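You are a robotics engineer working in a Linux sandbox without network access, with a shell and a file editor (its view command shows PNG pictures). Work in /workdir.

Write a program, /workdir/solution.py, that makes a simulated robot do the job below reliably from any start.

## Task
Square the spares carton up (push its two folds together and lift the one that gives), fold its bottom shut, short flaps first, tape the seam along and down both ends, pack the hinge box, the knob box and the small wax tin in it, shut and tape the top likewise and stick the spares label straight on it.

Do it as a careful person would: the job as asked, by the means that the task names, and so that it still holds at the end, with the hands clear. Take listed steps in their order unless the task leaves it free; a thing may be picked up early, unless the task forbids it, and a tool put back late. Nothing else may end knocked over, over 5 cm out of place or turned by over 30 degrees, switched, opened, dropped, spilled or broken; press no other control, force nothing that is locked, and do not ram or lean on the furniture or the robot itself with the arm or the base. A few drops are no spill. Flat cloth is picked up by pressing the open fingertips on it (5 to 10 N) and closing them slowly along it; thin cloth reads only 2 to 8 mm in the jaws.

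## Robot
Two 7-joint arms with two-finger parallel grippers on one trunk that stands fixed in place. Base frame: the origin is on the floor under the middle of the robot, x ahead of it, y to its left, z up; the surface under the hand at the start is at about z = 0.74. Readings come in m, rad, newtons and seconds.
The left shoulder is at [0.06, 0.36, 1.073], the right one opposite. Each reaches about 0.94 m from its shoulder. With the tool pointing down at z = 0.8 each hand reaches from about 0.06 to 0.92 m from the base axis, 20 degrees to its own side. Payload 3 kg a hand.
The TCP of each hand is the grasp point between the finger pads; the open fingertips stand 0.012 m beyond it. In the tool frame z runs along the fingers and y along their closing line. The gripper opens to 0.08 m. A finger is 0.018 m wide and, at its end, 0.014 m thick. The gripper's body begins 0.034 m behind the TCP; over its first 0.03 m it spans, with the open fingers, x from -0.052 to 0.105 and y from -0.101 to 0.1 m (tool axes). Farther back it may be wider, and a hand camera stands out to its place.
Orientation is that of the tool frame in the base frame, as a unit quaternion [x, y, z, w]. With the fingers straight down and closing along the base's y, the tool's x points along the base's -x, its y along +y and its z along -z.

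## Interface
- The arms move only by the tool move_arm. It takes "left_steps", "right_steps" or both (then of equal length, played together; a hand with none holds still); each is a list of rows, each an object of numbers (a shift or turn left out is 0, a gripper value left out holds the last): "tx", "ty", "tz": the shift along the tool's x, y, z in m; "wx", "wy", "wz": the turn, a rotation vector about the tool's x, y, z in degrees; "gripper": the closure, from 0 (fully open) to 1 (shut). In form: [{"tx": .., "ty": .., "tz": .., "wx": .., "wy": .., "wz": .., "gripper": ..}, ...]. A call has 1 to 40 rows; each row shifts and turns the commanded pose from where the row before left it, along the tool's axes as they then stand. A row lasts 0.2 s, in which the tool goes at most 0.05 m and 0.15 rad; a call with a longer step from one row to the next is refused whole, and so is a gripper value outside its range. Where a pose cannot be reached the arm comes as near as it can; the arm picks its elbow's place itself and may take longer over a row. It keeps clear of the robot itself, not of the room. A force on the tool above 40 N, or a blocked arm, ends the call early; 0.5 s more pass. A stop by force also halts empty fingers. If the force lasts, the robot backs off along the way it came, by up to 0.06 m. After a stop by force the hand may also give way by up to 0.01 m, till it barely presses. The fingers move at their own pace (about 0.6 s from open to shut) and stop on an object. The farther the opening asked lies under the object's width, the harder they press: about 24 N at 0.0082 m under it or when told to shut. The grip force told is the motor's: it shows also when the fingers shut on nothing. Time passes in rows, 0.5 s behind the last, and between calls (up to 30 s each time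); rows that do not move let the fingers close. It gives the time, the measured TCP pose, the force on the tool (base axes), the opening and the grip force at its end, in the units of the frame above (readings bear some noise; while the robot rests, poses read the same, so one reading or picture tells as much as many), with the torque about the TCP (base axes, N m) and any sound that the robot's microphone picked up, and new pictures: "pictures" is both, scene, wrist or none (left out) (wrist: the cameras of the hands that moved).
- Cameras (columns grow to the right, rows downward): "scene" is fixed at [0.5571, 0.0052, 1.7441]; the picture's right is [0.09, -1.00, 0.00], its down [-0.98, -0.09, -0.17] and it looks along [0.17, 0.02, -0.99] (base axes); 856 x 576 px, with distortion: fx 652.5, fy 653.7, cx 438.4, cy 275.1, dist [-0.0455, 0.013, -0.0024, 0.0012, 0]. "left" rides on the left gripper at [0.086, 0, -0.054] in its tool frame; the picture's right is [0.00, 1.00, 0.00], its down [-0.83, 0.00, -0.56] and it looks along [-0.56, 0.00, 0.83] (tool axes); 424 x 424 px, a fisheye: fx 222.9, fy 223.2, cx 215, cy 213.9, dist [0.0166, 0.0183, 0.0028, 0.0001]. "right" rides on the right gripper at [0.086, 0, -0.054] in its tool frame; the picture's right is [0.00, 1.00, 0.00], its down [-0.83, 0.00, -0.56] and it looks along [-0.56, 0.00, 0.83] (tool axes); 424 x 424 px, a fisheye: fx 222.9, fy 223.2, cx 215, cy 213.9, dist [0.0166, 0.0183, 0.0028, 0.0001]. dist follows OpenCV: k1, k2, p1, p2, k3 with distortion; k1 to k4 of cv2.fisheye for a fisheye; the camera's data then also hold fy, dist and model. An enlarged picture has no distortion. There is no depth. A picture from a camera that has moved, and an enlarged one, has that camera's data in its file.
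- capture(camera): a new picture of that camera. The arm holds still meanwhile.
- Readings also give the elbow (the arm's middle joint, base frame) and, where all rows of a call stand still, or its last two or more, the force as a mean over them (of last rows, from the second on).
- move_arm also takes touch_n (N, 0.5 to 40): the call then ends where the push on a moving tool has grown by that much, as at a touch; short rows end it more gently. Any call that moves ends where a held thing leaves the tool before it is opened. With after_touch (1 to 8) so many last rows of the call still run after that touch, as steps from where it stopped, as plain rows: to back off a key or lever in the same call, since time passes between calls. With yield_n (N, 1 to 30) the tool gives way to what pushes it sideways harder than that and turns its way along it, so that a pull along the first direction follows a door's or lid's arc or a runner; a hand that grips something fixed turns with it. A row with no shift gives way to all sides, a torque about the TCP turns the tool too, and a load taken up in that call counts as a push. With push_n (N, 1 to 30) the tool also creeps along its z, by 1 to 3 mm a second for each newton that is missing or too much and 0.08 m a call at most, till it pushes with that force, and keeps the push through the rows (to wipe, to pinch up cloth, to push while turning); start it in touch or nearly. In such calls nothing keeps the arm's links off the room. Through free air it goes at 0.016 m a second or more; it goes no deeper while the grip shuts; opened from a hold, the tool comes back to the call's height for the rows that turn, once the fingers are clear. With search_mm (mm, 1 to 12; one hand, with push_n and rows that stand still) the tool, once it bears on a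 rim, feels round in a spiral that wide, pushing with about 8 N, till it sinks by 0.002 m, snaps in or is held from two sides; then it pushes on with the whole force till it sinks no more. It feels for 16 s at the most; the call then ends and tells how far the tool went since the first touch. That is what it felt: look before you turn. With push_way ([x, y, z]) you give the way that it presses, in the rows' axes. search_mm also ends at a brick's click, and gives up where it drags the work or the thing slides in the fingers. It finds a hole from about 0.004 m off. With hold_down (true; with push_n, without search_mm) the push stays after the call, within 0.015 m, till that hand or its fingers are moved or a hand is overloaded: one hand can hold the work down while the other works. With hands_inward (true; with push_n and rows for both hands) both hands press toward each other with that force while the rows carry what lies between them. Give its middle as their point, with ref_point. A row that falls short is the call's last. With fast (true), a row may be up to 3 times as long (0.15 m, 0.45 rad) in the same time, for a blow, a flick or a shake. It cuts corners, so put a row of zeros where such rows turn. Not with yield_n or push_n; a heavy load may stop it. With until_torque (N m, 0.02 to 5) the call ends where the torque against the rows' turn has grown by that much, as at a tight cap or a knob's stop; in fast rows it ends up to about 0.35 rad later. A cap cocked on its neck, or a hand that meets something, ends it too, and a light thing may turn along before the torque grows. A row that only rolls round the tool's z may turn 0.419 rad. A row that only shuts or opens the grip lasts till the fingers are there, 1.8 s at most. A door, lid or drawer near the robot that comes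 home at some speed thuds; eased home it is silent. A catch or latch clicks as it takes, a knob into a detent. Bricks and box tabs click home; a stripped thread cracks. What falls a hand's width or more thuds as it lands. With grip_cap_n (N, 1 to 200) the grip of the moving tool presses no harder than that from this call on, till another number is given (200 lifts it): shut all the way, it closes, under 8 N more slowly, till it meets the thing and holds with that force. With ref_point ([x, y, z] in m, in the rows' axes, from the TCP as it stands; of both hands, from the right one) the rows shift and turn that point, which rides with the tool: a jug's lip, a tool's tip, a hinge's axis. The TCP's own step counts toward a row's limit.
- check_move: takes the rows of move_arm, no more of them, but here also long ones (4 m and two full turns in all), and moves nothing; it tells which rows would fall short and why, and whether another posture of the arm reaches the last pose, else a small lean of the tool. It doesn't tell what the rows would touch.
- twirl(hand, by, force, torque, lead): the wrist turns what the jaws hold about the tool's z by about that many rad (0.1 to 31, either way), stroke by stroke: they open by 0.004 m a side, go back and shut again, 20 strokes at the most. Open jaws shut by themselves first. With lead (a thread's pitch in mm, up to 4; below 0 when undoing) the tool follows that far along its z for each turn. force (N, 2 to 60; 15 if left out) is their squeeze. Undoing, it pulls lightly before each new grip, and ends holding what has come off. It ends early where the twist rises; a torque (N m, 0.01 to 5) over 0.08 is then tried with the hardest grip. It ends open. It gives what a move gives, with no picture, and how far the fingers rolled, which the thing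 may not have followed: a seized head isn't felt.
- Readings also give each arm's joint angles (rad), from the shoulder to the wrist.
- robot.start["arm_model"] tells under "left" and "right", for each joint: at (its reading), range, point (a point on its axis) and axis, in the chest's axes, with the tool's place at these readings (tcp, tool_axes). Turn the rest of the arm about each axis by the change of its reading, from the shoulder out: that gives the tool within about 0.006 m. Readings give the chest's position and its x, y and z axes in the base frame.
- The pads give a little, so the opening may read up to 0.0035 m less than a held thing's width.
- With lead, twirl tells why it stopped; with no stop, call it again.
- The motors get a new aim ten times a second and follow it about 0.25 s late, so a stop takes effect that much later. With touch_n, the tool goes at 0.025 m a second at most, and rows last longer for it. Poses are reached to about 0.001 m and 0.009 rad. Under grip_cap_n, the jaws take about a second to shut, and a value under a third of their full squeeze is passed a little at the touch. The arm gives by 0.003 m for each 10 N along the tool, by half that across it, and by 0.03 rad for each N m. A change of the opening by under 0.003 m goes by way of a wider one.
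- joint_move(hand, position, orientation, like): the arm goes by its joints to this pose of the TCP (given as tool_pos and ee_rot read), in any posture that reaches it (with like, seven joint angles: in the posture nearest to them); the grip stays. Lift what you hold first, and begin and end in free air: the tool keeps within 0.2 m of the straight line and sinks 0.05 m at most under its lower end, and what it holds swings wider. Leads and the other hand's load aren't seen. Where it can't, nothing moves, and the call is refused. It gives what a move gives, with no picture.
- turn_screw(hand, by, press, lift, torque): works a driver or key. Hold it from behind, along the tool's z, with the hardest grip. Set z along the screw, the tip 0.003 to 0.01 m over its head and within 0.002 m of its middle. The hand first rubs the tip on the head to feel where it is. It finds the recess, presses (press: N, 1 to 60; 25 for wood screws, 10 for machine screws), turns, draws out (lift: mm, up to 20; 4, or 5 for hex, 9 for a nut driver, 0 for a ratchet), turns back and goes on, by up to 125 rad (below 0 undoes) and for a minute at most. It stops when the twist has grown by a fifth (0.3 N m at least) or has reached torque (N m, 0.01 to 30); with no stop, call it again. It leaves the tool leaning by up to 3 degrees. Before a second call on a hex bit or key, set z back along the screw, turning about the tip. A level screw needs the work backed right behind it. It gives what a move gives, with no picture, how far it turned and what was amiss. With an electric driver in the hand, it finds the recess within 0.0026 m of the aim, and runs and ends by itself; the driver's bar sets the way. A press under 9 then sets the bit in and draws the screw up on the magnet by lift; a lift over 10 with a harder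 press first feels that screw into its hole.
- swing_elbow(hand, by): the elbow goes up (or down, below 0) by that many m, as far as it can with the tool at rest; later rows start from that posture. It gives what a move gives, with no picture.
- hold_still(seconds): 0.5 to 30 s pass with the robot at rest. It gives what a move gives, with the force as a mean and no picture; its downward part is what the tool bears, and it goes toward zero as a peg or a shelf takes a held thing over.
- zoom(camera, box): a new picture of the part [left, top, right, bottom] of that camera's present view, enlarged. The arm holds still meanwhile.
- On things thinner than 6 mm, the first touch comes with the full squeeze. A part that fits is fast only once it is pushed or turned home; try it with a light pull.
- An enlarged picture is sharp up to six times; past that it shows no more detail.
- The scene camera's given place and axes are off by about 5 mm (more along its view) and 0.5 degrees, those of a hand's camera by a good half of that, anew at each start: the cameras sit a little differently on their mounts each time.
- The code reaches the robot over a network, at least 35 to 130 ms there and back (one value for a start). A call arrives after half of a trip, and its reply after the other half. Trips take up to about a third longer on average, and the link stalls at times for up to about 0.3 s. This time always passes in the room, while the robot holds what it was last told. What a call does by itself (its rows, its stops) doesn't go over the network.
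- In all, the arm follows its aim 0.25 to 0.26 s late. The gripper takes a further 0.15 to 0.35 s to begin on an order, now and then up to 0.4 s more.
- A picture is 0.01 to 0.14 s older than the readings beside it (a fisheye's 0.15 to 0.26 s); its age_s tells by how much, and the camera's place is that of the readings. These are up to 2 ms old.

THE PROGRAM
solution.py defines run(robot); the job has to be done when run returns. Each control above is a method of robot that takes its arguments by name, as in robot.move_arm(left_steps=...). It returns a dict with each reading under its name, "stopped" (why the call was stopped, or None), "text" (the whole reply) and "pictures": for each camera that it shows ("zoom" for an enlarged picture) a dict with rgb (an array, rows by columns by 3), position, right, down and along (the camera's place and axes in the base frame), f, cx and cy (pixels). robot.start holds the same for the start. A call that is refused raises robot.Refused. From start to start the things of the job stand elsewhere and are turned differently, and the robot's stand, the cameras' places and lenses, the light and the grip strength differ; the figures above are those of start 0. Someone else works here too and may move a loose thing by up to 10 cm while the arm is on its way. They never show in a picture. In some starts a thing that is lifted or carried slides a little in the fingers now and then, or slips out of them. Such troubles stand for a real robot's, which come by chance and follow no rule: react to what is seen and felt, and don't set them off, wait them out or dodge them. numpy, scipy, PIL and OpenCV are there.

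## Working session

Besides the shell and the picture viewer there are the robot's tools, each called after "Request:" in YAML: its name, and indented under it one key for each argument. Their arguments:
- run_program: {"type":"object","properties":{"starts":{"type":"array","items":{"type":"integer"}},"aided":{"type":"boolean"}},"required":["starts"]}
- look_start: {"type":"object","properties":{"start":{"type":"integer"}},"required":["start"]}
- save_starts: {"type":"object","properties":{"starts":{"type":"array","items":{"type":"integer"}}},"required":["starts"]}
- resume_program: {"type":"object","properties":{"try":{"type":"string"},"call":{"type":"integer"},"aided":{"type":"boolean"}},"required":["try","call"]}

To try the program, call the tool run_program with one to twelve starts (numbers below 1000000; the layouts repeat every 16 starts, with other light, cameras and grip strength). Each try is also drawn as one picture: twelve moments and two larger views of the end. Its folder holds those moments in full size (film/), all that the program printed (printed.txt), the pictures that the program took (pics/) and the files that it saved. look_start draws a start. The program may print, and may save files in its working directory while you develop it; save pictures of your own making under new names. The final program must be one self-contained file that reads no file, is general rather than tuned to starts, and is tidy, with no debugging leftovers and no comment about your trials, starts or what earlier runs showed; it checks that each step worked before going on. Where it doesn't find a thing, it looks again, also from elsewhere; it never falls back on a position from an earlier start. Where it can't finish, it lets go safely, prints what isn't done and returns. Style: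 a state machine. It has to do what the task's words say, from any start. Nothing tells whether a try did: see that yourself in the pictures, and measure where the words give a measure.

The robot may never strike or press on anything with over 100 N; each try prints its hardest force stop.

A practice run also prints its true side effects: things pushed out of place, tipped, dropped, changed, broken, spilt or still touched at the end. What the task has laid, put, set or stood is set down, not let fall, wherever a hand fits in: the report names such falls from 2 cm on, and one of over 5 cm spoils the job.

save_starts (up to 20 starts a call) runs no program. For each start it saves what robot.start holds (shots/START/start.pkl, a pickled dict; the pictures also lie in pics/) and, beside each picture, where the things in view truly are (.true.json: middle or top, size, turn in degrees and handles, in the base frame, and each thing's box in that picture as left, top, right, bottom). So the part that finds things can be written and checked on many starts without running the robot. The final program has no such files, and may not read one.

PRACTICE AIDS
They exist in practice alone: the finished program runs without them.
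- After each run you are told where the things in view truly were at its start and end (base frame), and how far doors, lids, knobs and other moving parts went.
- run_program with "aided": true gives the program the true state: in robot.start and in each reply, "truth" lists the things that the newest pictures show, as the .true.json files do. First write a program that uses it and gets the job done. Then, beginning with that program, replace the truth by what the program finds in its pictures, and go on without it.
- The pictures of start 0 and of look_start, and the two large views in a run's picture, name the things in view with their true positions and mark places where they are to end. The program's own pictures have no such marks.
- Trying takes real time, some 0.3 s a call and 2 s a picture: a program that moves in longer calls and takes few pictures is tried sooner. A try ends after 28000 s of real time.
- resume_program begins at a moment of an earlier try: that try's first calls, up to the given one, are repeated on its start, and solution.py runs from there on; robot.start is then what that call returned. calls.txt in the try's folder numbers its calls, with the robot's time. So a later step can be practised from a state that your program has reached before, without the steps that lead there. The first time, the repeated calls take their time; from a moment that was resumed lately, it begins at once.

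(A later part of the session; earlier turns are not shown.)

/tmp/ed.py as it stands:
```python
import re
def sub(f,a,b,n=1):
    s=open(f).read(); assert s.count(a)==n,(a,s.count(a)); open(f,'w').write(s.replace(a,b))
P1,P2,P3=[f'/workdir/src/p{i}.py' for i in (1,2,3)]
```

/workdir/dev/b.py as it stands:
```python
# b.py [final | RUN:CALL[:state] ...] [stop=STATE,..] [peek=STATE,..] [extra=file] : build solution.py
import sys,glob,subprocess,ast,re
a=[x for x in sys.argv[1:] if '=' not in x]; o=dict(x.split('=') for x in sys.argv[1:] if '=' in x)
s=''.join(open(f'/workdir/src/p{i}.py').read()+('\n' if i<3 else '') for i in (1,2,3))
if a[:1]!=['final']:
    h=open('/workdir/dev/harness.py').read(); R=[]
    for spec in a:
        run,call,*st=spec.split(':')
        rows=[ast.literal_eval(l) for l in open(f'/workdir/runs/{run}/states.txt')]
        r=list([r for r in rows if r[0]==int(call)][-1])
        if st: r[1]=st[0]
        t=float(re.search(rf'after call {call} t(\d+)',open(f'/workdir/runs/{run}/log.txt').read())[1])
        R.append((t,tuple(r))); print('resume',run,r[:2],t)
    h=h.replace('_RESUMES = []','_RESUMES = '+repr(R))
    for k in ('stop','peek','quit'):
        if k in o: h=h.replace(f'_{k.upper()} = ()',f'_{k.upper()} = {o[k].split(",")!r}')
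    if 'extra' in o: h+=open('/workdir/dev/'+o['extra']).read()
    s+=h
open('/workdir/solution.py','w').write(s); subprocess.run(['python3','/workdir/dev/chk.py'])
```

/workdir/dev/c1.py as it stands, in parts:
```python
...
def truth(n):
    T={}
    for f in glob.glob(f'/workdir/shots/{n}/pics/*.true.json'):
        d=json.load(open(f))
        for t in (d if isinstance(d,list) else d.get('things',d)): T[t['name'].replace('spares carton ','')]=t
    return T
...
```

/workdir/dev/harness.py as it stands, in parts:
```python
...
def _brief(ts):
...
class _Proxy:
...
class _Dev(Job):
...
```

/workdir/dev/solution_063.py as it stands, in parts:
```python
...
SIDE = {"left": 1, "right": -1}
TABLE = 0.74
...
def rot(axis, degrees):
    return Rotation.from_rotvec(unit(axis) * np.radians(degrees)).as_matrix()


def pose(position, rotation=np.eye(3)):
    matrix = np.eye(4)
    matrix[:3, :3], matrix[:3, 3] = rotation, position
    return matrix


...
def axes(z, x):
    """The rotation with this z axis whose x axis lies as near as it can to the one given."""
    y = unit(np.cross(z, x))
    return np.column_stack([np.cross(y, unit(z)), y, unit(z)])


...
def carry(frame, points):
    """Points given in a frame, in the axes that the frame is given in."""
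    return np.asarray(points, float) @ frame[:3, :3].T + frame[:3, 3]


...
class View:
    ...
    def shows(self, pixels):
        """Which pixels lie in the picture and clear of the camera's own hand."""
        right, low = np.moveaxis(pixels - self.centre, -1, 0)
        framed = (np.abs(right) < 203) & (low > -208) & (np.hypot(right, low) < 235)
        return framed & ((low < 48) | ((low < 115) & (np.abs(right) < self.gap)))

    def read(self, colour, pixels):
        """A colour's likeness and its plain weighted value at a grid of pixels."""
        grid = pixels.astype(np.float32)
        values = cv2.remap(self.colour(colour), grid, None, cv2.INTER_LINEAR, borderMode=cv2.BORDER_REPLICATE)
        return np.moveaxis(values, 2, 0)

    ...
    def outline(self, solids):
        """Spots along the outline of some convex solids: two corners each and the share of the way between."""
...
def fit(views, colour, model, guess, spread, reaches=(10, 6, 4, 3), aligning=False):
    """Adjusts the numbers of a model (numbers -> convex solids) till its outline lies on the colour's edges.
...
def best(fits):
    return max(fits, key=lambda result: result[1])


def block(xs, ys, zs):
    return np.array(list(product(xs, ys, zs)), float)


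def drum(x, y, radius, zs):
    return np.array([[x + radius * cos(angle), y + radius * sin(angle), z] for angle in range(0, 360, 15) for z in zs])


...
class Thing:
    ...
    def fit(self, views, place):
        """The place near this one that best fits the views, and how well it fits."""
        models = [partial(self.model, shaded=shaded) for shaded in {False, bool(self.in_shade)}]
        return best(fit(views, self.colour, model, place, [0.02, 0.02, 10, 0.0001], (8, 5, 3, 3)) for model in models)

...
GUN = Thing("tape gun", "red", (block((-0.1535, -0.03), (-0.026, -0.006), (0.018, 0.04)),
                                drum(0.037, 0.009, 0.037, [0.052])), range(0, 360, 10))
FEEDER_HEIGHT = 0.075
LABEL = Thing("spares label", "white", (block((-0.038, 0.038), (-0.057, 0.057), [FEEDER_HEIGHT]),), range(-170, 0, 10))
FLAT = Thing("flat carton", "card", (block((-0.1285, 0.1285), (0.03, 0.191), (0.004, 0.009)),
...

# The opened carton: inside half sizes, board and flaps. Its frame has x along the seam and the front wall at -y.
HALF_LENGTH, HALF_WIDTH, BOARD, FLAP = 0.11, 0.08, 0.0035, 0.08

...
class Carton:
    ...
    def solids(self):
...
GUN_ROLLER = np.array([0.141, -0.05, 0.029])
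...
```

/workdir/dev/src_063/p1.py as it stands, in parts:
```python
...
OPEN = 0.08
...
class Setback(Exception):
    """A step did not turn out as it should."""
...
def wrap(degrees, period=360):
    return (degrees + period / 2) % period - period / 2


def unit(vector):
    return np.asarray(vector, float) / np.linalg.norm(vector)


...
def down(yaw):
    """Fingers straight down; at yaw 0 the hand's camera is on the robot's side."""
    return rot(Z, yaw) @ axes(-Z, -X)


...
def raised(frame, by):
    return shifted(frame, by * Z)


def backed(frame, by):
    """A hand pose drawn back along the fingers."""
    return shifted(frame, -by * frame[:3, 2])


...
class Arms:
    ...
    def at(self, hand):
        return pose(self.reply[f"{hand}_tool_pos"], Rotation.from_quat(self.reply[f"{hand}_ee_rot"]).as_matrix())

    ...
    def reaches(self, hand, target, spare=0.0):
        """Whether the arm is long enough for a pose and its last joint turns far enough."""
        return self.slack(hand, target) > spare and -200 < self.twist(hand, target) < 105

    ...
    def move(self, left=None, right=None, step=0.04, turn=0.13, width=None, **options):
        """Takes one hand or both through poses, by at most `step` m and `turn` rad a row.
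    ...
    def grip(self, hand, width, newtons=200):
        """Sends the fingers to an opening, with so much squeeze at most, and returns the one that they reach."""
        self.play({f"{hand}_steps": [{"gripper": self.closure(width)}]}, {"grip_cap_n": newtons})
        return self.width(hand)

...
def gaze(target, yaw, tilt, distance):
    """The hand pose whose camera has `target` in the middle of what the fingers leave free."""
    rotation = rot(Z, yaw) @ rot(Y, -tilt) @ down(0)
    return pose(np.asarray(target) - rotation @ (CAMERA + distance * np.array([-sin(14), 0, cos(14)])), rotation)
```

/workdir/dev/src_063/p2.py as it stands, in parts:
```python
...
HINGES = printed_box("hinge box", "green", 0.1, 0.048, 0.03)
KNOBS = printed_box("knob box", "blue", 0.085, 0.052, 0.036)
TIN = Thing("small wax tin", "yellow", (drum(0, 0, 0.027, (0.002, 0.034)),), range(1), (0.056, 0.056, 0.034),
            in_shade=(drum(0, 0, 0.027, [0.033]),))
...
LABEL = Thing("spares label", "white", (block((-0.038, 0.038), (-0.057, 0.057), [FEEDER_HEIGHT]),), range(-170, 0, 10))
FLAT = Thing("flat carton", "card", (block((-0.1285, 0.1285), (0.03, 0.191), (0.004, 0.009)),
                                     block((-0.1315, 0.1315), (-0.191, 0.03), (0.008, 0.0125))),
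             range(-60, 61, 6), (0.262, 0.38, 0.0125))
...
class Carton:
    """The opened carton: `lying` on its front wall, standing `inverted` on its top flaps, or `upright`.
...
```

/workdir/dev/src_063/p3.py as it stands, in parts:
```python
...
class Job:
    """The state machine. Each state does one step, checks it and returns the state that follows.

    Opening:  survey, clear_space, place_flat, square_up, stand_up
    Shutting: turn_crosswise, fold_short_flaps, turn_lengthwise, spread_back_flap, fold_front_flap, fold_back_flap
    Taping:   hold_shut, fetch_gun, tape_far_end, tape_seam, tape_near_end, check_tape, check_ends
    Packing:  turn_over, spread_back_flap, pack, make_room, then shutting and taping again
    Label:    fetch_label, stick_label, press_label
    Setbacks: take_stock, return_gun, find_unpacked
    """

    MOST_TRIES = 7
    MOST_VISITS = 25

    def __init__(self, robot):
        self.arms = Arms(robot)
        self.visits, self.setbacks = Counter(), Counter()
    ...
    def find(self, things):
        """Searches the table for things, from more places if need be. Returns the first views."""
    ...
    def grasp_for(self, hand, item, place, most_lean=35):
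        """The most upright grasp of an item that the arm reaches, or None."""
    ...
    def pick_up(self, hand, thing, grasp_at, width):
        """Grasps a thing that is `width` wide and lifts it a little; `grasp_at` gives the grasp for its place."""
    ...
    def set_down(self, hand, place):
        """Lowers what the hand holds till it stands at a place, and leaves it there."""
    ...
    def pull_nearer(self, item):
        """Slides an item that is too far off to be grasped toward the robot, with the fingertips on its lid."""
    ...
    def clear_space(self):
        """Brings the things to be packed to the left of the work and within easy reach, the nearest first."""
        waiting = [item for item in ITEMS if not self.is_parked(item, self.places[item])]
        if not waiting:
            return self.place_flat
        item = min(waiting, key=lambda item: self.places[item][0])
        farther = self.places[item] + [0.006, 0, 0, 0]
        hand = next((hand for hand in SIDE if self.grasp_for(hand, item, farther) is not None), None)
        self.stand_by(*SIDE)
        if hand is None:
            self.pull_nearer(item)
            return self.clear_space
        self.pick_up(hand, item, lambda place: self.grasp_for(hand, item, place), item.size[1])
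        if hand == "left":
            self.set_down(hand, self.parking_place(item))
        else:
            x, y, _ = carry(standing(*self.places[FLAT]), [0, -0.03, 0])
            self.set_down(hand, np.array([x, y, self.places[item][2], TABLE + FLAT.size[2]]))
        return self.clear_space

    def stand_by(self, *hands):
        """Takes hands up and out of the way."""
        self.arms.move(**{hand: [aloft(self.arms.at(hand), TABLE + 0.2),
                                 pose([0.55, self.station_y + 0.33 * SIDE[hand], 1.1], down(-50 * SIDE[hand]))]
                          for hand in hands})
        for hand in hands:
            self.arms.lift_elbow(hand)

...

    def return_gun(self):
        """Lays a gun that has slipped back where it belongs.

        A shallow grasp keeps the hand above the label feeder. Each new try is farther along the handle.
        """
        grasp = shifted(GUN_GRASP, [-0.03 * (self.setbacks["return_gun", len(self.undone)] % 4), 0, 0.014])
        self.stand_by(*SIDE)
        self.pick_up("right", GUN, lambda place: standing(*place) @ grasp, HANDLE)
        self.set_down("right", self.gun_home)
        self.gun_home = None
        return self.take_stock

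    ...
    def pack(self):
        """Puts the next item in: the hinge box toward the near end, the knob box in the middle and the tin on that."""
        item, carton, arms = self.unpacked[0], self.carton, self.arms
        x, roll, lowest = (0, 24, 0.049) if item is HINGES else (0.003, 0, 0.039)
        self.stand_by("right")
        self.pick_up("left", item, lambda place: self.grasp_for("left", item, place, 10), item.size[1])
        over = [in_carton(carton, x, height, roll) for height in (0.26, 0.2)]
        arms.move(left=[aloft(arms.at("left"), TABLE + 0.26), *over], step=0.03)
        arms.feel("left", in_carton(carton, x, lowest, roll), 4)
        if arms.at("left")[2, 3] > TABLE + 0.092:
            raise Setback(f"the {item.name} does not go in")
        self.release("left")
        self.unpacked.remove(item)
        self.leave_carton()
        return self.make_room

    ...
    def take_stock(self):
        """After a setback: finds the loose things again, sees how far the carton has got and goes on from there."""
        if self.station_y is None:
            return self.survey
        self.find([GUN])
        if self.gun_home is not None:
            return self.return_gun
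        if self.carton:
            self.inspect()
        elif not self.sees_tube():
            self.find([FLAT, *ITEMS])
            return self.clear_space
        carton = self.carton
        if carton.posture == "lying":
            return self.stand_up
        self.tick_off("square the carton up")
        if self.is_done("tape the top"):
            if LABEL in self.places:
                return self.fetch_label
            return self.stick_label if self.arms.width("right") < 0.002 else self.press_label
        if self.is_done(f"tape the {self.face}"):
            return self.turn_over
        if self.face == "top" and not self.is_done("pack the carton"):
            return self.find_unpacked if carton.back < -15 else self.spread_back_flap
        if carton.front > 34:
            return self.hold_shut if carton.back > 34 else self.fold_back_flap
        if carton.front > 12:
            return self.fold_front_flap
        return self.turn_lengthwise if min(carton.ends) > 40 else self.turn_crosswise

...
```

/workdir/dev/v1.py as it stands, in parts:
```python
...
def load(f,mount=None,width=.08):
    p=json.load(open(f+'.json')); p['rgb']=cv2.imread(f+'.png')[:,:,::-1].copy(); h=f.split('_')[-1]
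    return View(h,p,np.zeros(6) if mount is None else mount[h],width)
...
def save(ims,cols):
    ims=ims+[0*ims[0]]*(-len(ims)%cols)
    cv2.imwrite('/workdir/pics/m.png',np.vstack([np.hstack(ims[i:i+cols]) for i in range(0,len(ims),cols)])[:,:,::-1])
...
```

View /workdir/pics/m.png

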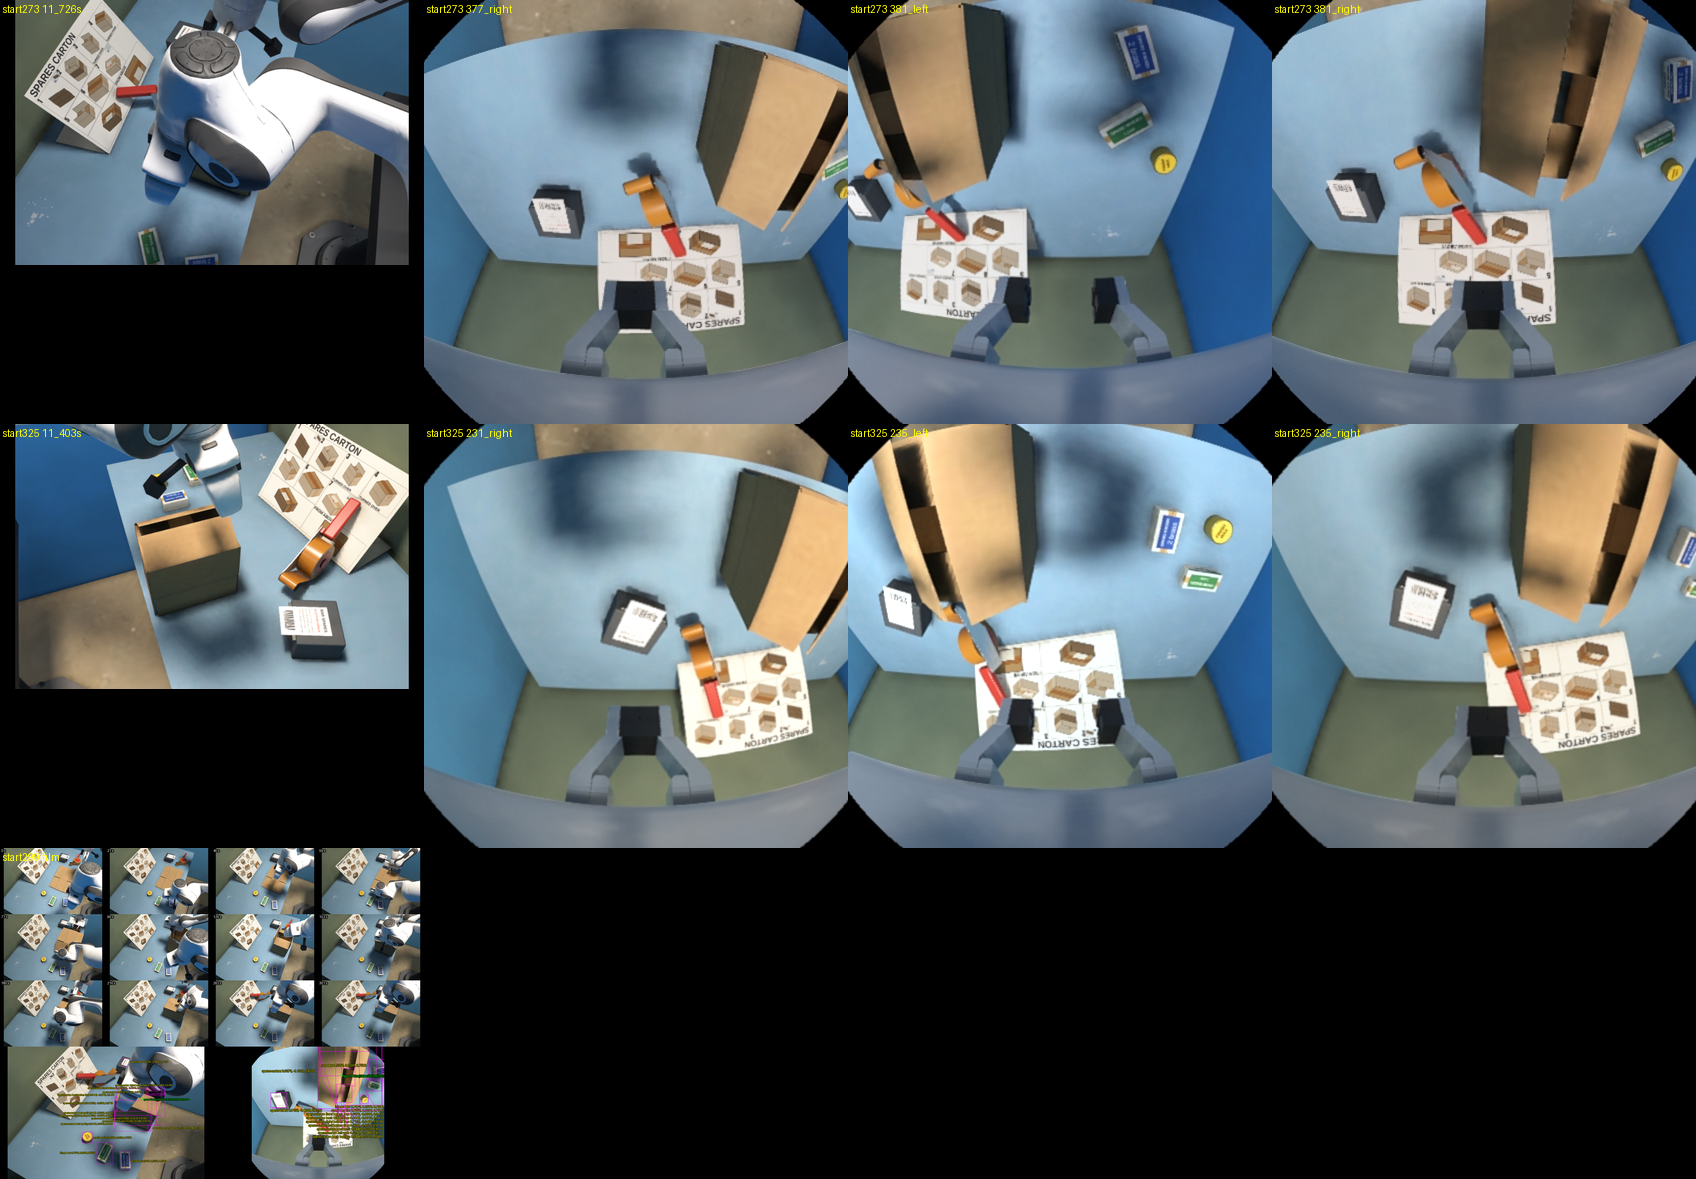

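```bash
cd /workdir
cat dev/v1.py | head -40; cat > /tmp/e.py <<'E'
exec(open('/tmp/ed.py').read())
sub(P2,'''FEEDER_HEIGHT = 0.075
''','''GUN_ROLL = np.array([0.037, 0.009, 0.029])
GUN_PARTS = (GUN.solids[0], drum(*GUN_ROLL[:2], 0.054, (0.006, 0.054)), drum(0.141, -0.05, 0.012, (0.006, 0.054)))
FEEDER_HEIGHT = 0.075
''')
sub(P2,'''
# The opened carton: inside half''','''

def fit_gun(views, frame, reaches=(6, 4, 3, 3)):
    """The frame near this one in which the gun's handle, roll and roller best fit the views, and how well."""
    def moved(numbers):
        return frame @ pose(numbers[:3], Rotation.from_rotvec(numbers[3:]).as_matrix())

    numbers, score = fit(views, "card", lambda numbers: [carry(moved(numbers), part) for part in GUN_PARTS],
                         np.zeros(6), [0.02] * 3 + [0.3] * 3, reaches)
    return moved(numbers), score


def search_gun(views):
    """The frame of a gun in any posture, and how well it fits. Its handle is where the most views show red."""
    grid = block(np.arange(0.5, 1.1, 0.008), np.arange(-0.8, 0.3, 0.008), TABLE + np.linspace(0.01, 0.32, 40))
    pixels = [view.pixels(grid.reshape(-1, 40, 3)) for view in views]
    votes = sum(view.shows(spots) & (view.read("red", spots)[0] > 0.6) for view, spots in zip(views, pixels)).ravel()
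    cloud = grid[votes >= np.sort(votes)[-40]]
    middle = np.median(cloud, 0)
    along = np.linalg.eigh(np.cov(cloud[np.linalg.norm(cloud - middle, axis=1) < 0.15].T))[1][:, -1]
    turns = (axes(sign * along, Z) @ rot(Y, -90) @ rot(X, spin) for sign in (1, -1) for spin in range(0, 360, 30))
    return best(fit_gun(views, pose(middle - turn @ [x, -0.016, 0.029], turn), (14, 10, 8, 6, 4, 3))
                for turn in turns for x in (-0.1, -0.07, 0))


# The opened carton: inside half''')
E
python3 /tmp/e.py; python3 dev/b.py final; cat > dev/v12.py <<'E'
from v1 import *
import time,os
ims=[]
for run,ks in (('062_start273',(377,379,381)),('063_start325',(231,233,235))):
    M={h:np.zeros(6) for h in SIDE}
    vs=[load(f'/workdir/runs/{run}/pics/{k}_{h}',M,0.03 if h=='left' else 0) for k in ks for h in SIDE]
    t=time.time(); F,s=search_gun(vs); print(run,'%.2f'%s,'%.1fs'%(time.time()-t)); print(np.round(F,3)); print('roll',carry(F,GUN_ROLL),'roller',carry(F,GUN_ROLLER))
    for v in (vs[1],vs[3],vs[4],vs[5]):
        im=cv2.resize(np.uint8(v.rgb),None,fx=3,fy=3,interpolation=cv2.INTER_CUBIC); S=[carry(F,p) for p in GUN_PARTS]; a,b,sh=v.outline(S); C=np.concatenate(S)
        P=(v.pixels(C[a]+sh*(C[b]-C[a]))+.5)*3
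        for p in P: cv2.circle(im,(int(p[0]),int(p[1])),1,(0,255,0),-1)
        c=np.clip(P.mean(0).astype(int),200,1072); ims.append(im[c[1]-200:c[1]+200,c[0]-200:c[0]+200])
save(ims,4)
E
cd dev; python3 v12.py
```

```text
import sys,json,glob,time
exec(open('/workdir/src/p1.py').read()+open('/workdir/src/p2.py').read())
np.set_printoptions(precision=1,suppress=True,linewidth=170)
def load(f,mount=None,width=.08):
    p=json.load(open(f+'.json')); p['rgb']=cv2.imread(f+'.png')[:,:,::-1].copy(); h=f.split('_')[-1]
    return View(h,p,np.zeros(6) if mount is None else mount[h],width)
def err(p,t,per=360): return np.r_[(p[:2]-t[:2])*1000,wrap(p[2]-t[2],per)]
def draw(v,colour,solids,reach=3,s=2,crop=None):
    im=cv2.resize(v.picture['rgb'],None,fx=s,fy=s,interpolation=cv2.INTER_CUBIC); f,g,sh=v.outline(solids); c=np.concatenate(solids)
    px=v.pixels(c[f]+sh*(c[g]-c[f]))
    for p in px: cv2.circle(im,tuple(np.int32((p+.5)*s)),1,(255,0,255),-1)
    for p in v.match(colour,solids,reach).edges: cv2.circle(im,tuple(np.int32((p+.5)*s)),1,(0,255,0),-1)
    if crop:
        m=np.int32(np.clip((px.min(0)+px.max(0))/2*s-crop/2,0,424*s-crop)); im=im[m[1]:m[1]+crop,m[0]:m[0]+crop]
    return im
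def save(ims,cols):
    ims=ims+[0*ims[0]]*(-len(ims)%cols)
    cv2.imwrite('/workdir/pics/m.png',np.vstack([np.hstack(ims[i:i+cols]) for i in range(0,len(ims),cols)])[:,:,::-1])
if __name__=='__main__':
  for d in sorted(glob.glob('/workdir/runs/028*')):
    T=json.load(open(d+'/truth.json')); M={h:np.zeros(6) for h in SIDE}
    V={k:[load(f'{d}/pics/{k:03d}_{h}',M) for h in SIDE] for k in (2,5,8,10,13)}
    i=T['spares carton inside']; c=np.array(i['top'])+rot(Z,i['yaw']+90)@[.045,-.08,0]; ft=np.array([c[0],c[1],i['yaw']+90])
    t0=time.time(); p,s=FLAT.search(V[2]); print(d[-8:],'flat',err(p,ft),'%.2f %.1fs'%(s,time.time()-t0),end=' ')
    n,s=fit(V[2]+V[5]+V[8],'card',FLAT.model,[*p,*[0]*12],[.02,.02,5]+([.002]*3+[.004]*3)*2,(6,4,3,3),True)
    print('cal',err(n,ft),'%.2f'%s,n[3:]*1000)
    for h,m in zip(SIDE,n[3:].reshape(2,6)): M[h][:]=m
    for th,nm,per,more in ((HINGES,'hinge box',180,[(13,0)]),(KNOBS,'knob box',180,[(10,0)]),(TIN,'small wax tin',1e-9,[]),(GUN,'red tape gun',360,[(10,1)]),(LABEL,'spares label',360,[(13,1)])):
        t=np.array([*T[nm]['centre'][:2],T[nm]['yaw']]); t0=time.time(); p,s=th.search(V[2]); o=f'   {nm[:5]} {err(p,t,per)} {s:.2f} {time.time()-t0:.1f}s'
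        for k,j in more: q,s=th.fit([V[k][j]],p); o+=f' near {err(q,t,per)} {s:.2f}'
        print(o)
062_start273 0.61 2.7s
[[-0.9 -0.1  0.4  0.9]
 [-0.4  0.1 -0.9 -0.2]
 [ 0.  -1.  -0.2  0.8]
 [ 0.   0.   0.   1. ]]Traceback (most recent call last):
  File "/workdir/dev/v12.py", line 7, in <module>
    t=time.time(); F,s=search_gun(vs); print(run,'%.2f'%s,'%.1fs'%(time.time()-t)); print(np.round(F,3)); print('roll',carry(F,GUN_ROLL),'roller',carry(F,GUN_ROLLER))
                                                                                                                                                          ^^^^^^^^^^
NameError: name 'GUN_ROLLER' is not defined. Did you mean: 'GUN_ROLL'?
```

View /workdir/pics/m.png

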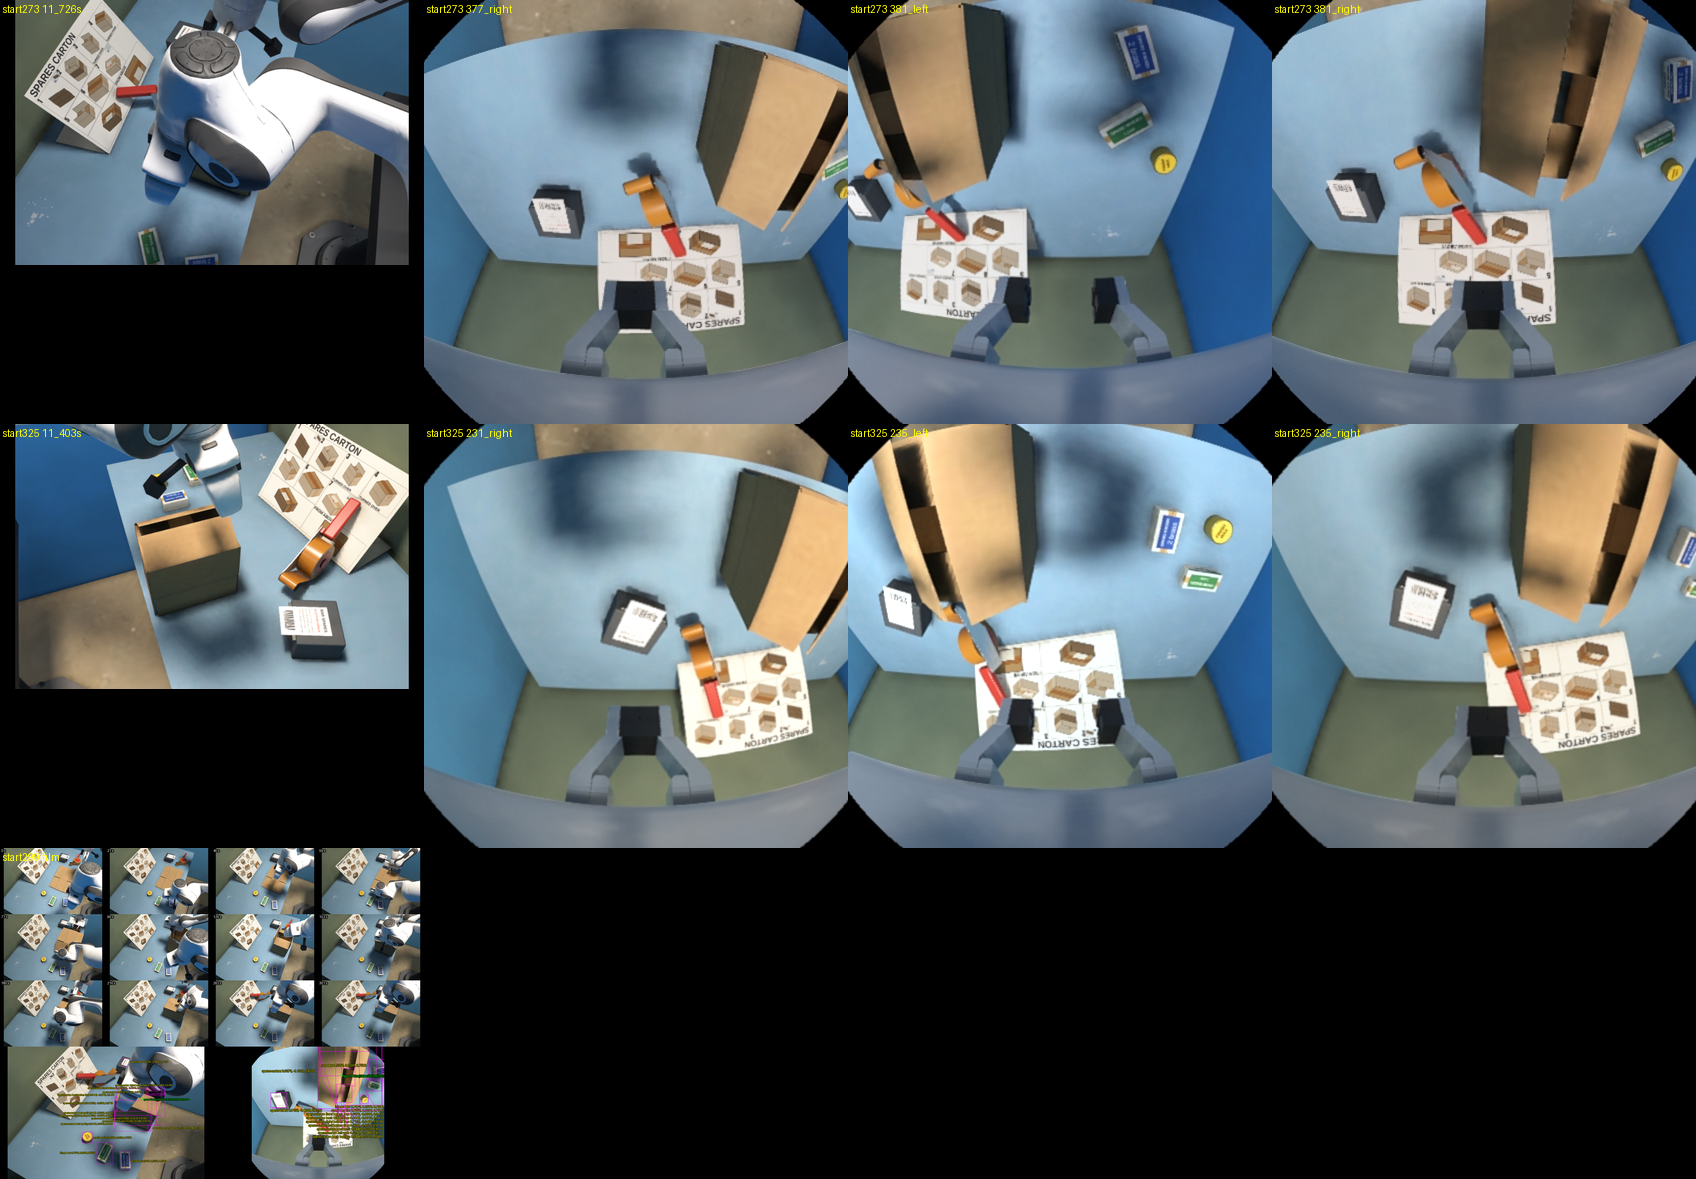

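```bash
cd /workdir/dev; sed -i 's/^ims=\[\]/ims=[]; GUN_ROLLER=[.141,-.05,.029]; np.set_printoptions(precision=3)/' v12.py; python3 v12.py; python3 - <<'E'
import pickle
for r in ('062_start273','058_start299'):
    T=pickle.load(open(f'/workdir/runs/{r}/truth.pkl','rb'))
    for n,ts in T[-3:]:
        for t in ts:
            if 'gun' in t['name']: print(r,n,t)
E
```

```text
062_start273 0.61 2.8s
[[-0.93  -0.063  0.362  0.881]
 [-0.367  0.137 -0.92  -0.173]
 [ 0.008 -0.989 -0.151  0.809]
 [ 0.     0.     0.     1.   ]]
roll [ 0.856 -0.212  0.796] roller [ 0.763 -0.258  0.855]
063_start325 0.32 2.8s
[[ 0.84   0.107  0.532  1.015]
 [-0.139  0.99   0.02  -0.047]
 [-0.525 -0.09   0.846  0.79 ]
 [ 0.     0.     0.     1.   ]]
roll [ 1.062 -0.042  0.794] roller [ 1.143 -0.115  0.745]
062_start273 327 {'name': 'red tape gun', 'centre': [0.89, -0.203, 0.802], 'size': [0.307, 0.125, 0.058], 'yaw': -157.0, 'tilt': 90, 'foot_top_z': [0.739, 0.865], 'handles': [[0.976, -0.166, 0.819]]}
062_start273 329 {'name': 'red tape gun', 'centre': [0.89, -0.203, 0.802], 'size': [0.307, 0.125, 0.058], 'yaw': -157.0, 'tilt': 90, 'foot_top_z': [0.739, 0.865], 'handles': [[0.976, -0.166, 0.819]]}
062_start273 331 {'name': 'red tape gun', 'centre': [0.89, -0.203, 0.802], 'size': [0.307, 0.125, 0.058], 'yaw': -157.0, 'tilt': 90, 'foot_top_z': [0.739, 0.865], 'handles': [[0.976, -0.166, 0.819]]}
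058_start299 137 {'name': 'red tape gun', 'centre': [0.973, -0.163, 0.817], 'size': [0.307, 0.125, 0.058], 'yaw': -124.0, 'tilt': 90, 'foot_top_z': [0.694, 0.94], 'handles': [[1.015, -0.1, 0.873]]}
```

View /workdir/pics/m.png

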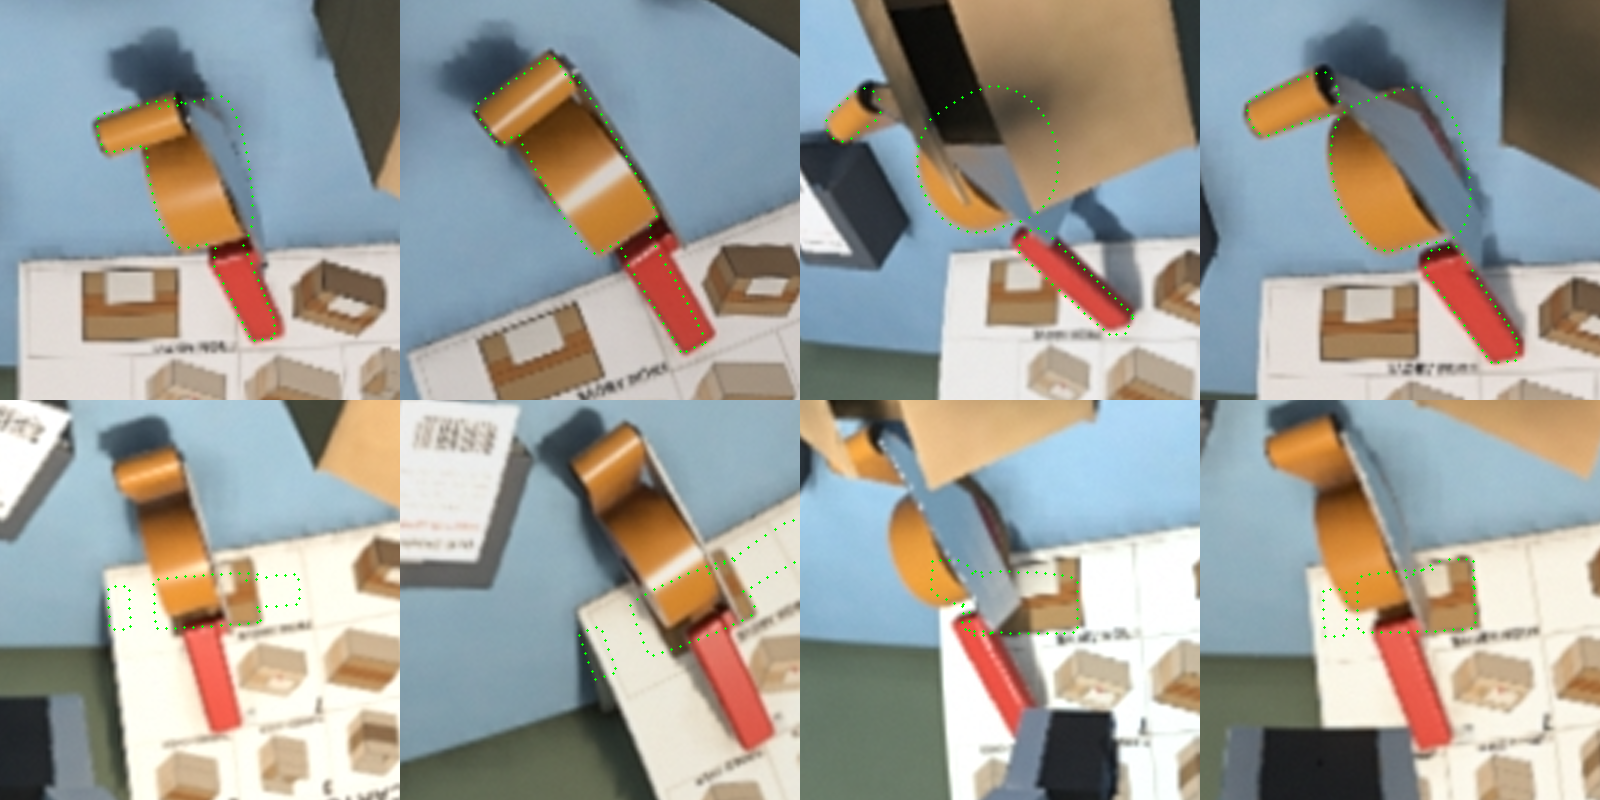

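```bash
cd /workdir; cat > /tmp/e.py <<'E'
exec(open('/tmp/ed.py').read())
sub(P3,'''    def return_gun(self):
''','''    def roller_grasp(self, gun):
        """The most upright grasp of the roller's two ends that the right arm reaches."""
        side = gun[:3, 2]
        level = unit(np.cross(Z, side))
        for lean in range(0, 31, 5):
            grasp = pose(carry(gun, GUN_ROLLER), rot(side, lean) @ axes(np.cross(level, side), -level))
            if abs(side[2]) < 0.6 and self.arms.reaches("right", grasp, 0.005):
                return grasp
        raise Setback("the tape gun lies so that it cannot be taken")

    def lay_gun_flat(self):
        """Takes a gun that has landed on its edge by the roller, draws it into the open and tips it onto its side."""
        arms, y = self.arms, self.station_y
        self.stand_by(*SIDE)
        views = [self.views(right=gaze([x, y - aside, TABLE], yaw, 16, 0.45), width=OPEN)[0]
                 for x, aside, yaw in ((0.75, 0.25, 10), (0.88, 0.27, 60), (0.92, 0.15, 15))]
        gun, score = search_gun(views)
        if score < 0.4:
            raise Setback("the tape gun is not to be seen")
        look = backed(self.roller_grasp(gun), 0.12)
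        grasp = self.roller_grasp(fit_gun(views + self.views(right=[raised(look, 0.08), look]), gun)[0])
        arms.move(right=backed(grasp, 0.04), step=0.025)
        if arms.move(right=grasp, step=0.01, touch_n=6):
            raise Setback("the fingers came down on something by the tape gun")
        way = [pose([x, y - aside, TABLE + 0.11], down(yaw))
               for x, aside, yaw in ((0.76, 0.215, 25), (0.665, 0.29, 50), (0.69, 0.45, 90))]
        rim = pose([0.66, y, TABLE])
        way += [rim @ pose([0, 0, 0], rot(Y, -tip)) @ np.linalg.inv(rim) @ way[-1] for tip in (18, 36, 55)]
        try:
            if arms.grip("right", 0) < 0.045:
                raise Setback("the fingers missed the tape gun")
            arms.move(right=way, step=0.01, turn=0.06)
        finally:
            arms.grip("right", OPEN)
        arms.move(right=backed(arms.at("right"), 0.05), step=0.005)
        return self.take_stock

    def return_gun(self):
''')
sub(P3,'''        self.set_down("right", self.gun_home)
''','''        if abs(wrap(self.places[GUN][2] - self.gun_home[2])) > 45:
            self.arms.move(right=raised(self.arms.at("right"), 0.06), step=0.012)
        self.set_down("right", self.gun_home)
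''')
sub(P3,'''        self.find([GUN])
        if self.gun_home is not None:
''','''        try:
            self.find([GUN])
        except Setback:
            if self.gun_home is None:
                raise
            return self.lay_gun_flat
        if self.gun_home is not None:
''')
sub(P3,"Setbacks: take_stock, return_gun, find_unpacked","Setbacks: take_stock, lay_gun_flat, return_gun, find_unpacked")
sub(P3,'''        item = min(waiting, key=lambda item: self.places[item][0])
        farther = self.places[item] + [0.006, 0, 0, 0]
        hand = next((hand for hand in SIDE if self.grasp_for(hand, item, farther) is not None), None)
        self.stand_by(*SIDE)
        if hand is None:
            self.pull_nearer(item)
            return self.clear_space
''','''        self.park(min(waiting, key=lambda item: self.places[item][0]), *SIDE)
        return self.clear_space

    def park(self, item, *hands):
        """Takes an item one step toward a parking place; the right hand passes it on by way of the flat carton."""
        farther = self.places[item] + [0.006, 0, 0, 0]
        hand = next((hand for hand in hands if self.grasp_for(hand, item, farther) is not None), None)
        self.stand_by(*SIDE)
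        if hand is None:
            self.pull_nearer(item)
            return
''')
sub(P3,'''TABLE + FLAT.size[2]]))
        return self.clear_space
''','''TABLE + FLAT.size[2]]))
''')
sub(P3,'''        self.stand_by("right")
        self.pick_up("left", item, lambda place: self.grasp_for("left", item, place, 10)''','''        if self.grasp_for("left", item, self.places[item] + [0.004, 0, 0, 0], 10) is None:
            self.park(item, "left")
            return self.pack
        self.stand_by("right")
        self.pick_up("left", item, lambda place: self.grasp_for("left", item, place, 10)''')
E
python3 /tmp/e.py; sed -n 1,50p src/p1.py | grep -n "def rot" -A4
cat > dev/x12.py <<'E'

_WATCH += ["red tape gun"]
_v0 = Job.views
def _views(s, *a, **k):
    r = _v0(s, *a, **k)
    print('    T ' + _brief(s.arms.reply.get('truth') or []), file=_log)
    return r
Job.views = _views
_rg = Job.roller_grasp
def _roller_grasp(s, gun):
    print('    GUN', carry(gun, [0, 0, .029]), 'x', gun[:3, 0], 'z', gun[:3, 2], 'roller', carry(gun, GUN_ROLLER), file=_log)
    return _rg(s, gun)
Job.roller_grasp = _roller_grasp
E
cp dev/x12.py dev/x13.py; cat >> dev/x13.py <<'E'
def run(robot):
    p = _Proxy(robot); job = _Dev(p); p.n = 143
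    job.station_y = -0.004; job.carton = Carton("inverted", 0.64, -0.004, 0); job.carton = replace(job.carton, front=53, back=53, ends=(89, 89))
    job.gun_home = np.array([0.65, -0.374, 78, TABLE])
    job.places = {GUN: job.gun_home, LABEL: np.array([0.84, -0.263, -113, TABLE]), FLAT: np.array([0.645, -0.004, 0, TABLE]), HINGES: np.array([0.797, 0.45, 89, TABLE]), KNOBS: np.array([0.693, 0.325, 0, TABLE]), TIN: np.array([0.671, 0.448, 0, TABLE])}
    job.undone = job.undone[2:]
    def survey(): return job.take_stock
    job.survey = survey
    job.run()
E
python3 dev/b.py extra=x13.py stop=hold_shut,fold_back_flap quit=lay,return
```

```text
(no output)
```

Request:
resume_program:
  try: "063_start325"
  call: 143
  aided: true

```text
start 325: the program ran to its end; ended at 374 s after 24 calls; force stops 0; side effects: none; picture: runs/064_start325/film.png
truly, at the start (base frame, m): hinge box middle [0.897, 0.145, 0.755], turned -113.0 degrees; spares carton inside top [0.647, 0.089, 0.823], turned -83.0 degrees; knob box middle [0.699, 0.306, 0.758], turned 179.0 degrees; small wax tin middle [0.914, 0.37, 0.757], turned 154.0 degrees; spares label middle [0.84, -0.263, 0.815], turned -113.0 degrees; spares carton back bottom flap middle [0.62, -0.076, 0.751], turned to 0.0 degrees (shut 90.0, open 0.0); spares carton right bottom flap middle [0.628, -0.105, 0.745], turned to -0.0 degrees (shut 90.0, open 0.0); spares carton left bottom flap middle [0.601, 0.113, 0.748], turned to 0.0 degrees (shut 90.0, open 0.0); spares carton front bottom flap middle [0.6, 0.083, 0.742], turned to 0.0 degrees (shut 90.0, open 0.0); spares carton left wall middle [0.687, 0.124, 0.748], turned to 2.0 degrees (shut 90.0, open 0.0); spares carton back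 wall middle [0.711, -0.064, 0.751], turned to 178.0 degrees (shut 90.0, open 0.0); spares carton right wall middle [0.715, -0.094, 0.745], turned to 2.0 degrees (shut 90.0, open 0.0); red tape gun middle [0.65, -0.374, 0.769], turned 78.0 degrees; spares carton left top flap middle [0.774, 0.135, 0.748], turned to 0.0 degrees (shut 90.0, open 0.0); spares carton right top flap middle [0.801, -0.083, 0.745], turned to -0.0 degrees (shut 90.0, open 0.0); spares carton back top flap middle [0.802, -0.053, 0.751], turned to 0.0 degrees (shut 90.0, open 0.0)
truly, at the end (base frame, m): spares carton middle [0.637, -0.087, 0.871], turned -1.0 degrees; hinge box middle [0.797, 0.45, 0.755], turned -91.0 degrees; spares carton inside top [0.638, -0.005, 0.916], turned -1.0 degrees; knob box middle [0.693, 0.325, 0.758], turned -180.0 degrees; small wax tin middle [0.671, 0.448, 0.757], turned 162.0 degrees; spares label middle [0.809, -0.294, 0.815], turned -90.0 degrees; red tape gun middle [0.679, -0.273, 0.789], turned -82.0 degrees; label feeder middle [0.835, -0.294, 0.777], turned -90.0 degrees; spares carton back bottom flap middle [0.645, 0.044, 0.947], turned to 53.0 degrees (shut 90.0, open 0.0); spares carton back wall middle [0.645, 0.077, 0.871], turned to 92.4 degrees (shut 90.0, open 0.0); spares carton front top flap middle [0.637, -0.086, 0.78], turned to 1.6 degrees (shut 90.0, open 0.0); spares carton left bottom flap middle [0.57, -0.006, 0.919], turned to 88.8 degrees (shut 90.0, open 0.0); spares carton left wall middle [0.529, -0.004, 0.871], turned to 87.6 degrees (shut 90.0, open 0.0); spares carton right bottom flap middle [0.712, -0.004, 0.919], turned to 88.8 degrees (shut 90.0, open 0.0); spares carton front bottom flap middle [0.637, -0.054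, 0.947], turned to 53.1 degrees (shut 90.0, open 0.0); spares carton back top flap middle [0.645, 0.076, 0.78], turned to 0.7 degrees (shut 90.0, open 0.0)
truly, parts that move: spares carton back bottom flap turns from 90 (shut) to 0 (open) degrees: 0 at the start, -62.4 to 90.3 on the way, 53 at the end; spares carton right bottom flap turns from 90 (shut) to 0 (open) degrees: -0 at the start, -0 to 125.8 on the way, 88.8 at the end; spares carton left bottom flap turns from 90 (shut) to 0 (open) degrees: 0 at the start, 0 to 126.6 on the way, 88.8 at the end; spares carton front bottom flap turns from 90 (shut) to 0 (open) degrees: 0 at the start, -9.3 to 90.3 on the way, 53.1 at the end; spares carton left wall turns from 90 (shut) to 0 (open) degrees: 2 at the start, 2 to 135 on the way, 87.6 at the end; spares carton back wall turns from 90 (shut) to 0 (open) degrees: 178 at the start, 45 to 178 on the way, 92.4 at the end; spares carton right wall turns from 90 (shut) to 0 (open) degrees: 2 at the start, 2 to 135 on the way, 87.6 at the end; spares carton left top flap turns from 90 (shut) to 0 (open) degrees: 0 at the start, -2.2 to 0 on the way, -1.3 at the end
lay_gun_flat: the arm stopped in row 11 (right hand): the arm was blocked; the commanded pose is now the measured one
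while letting go: the arm stopped in row 2 (right hand): the arm was blocked; the commanded pose is now the measured one
Not done: tape the bottom, pack the carton, fold the top shut, tape the top, stick the label on.
```

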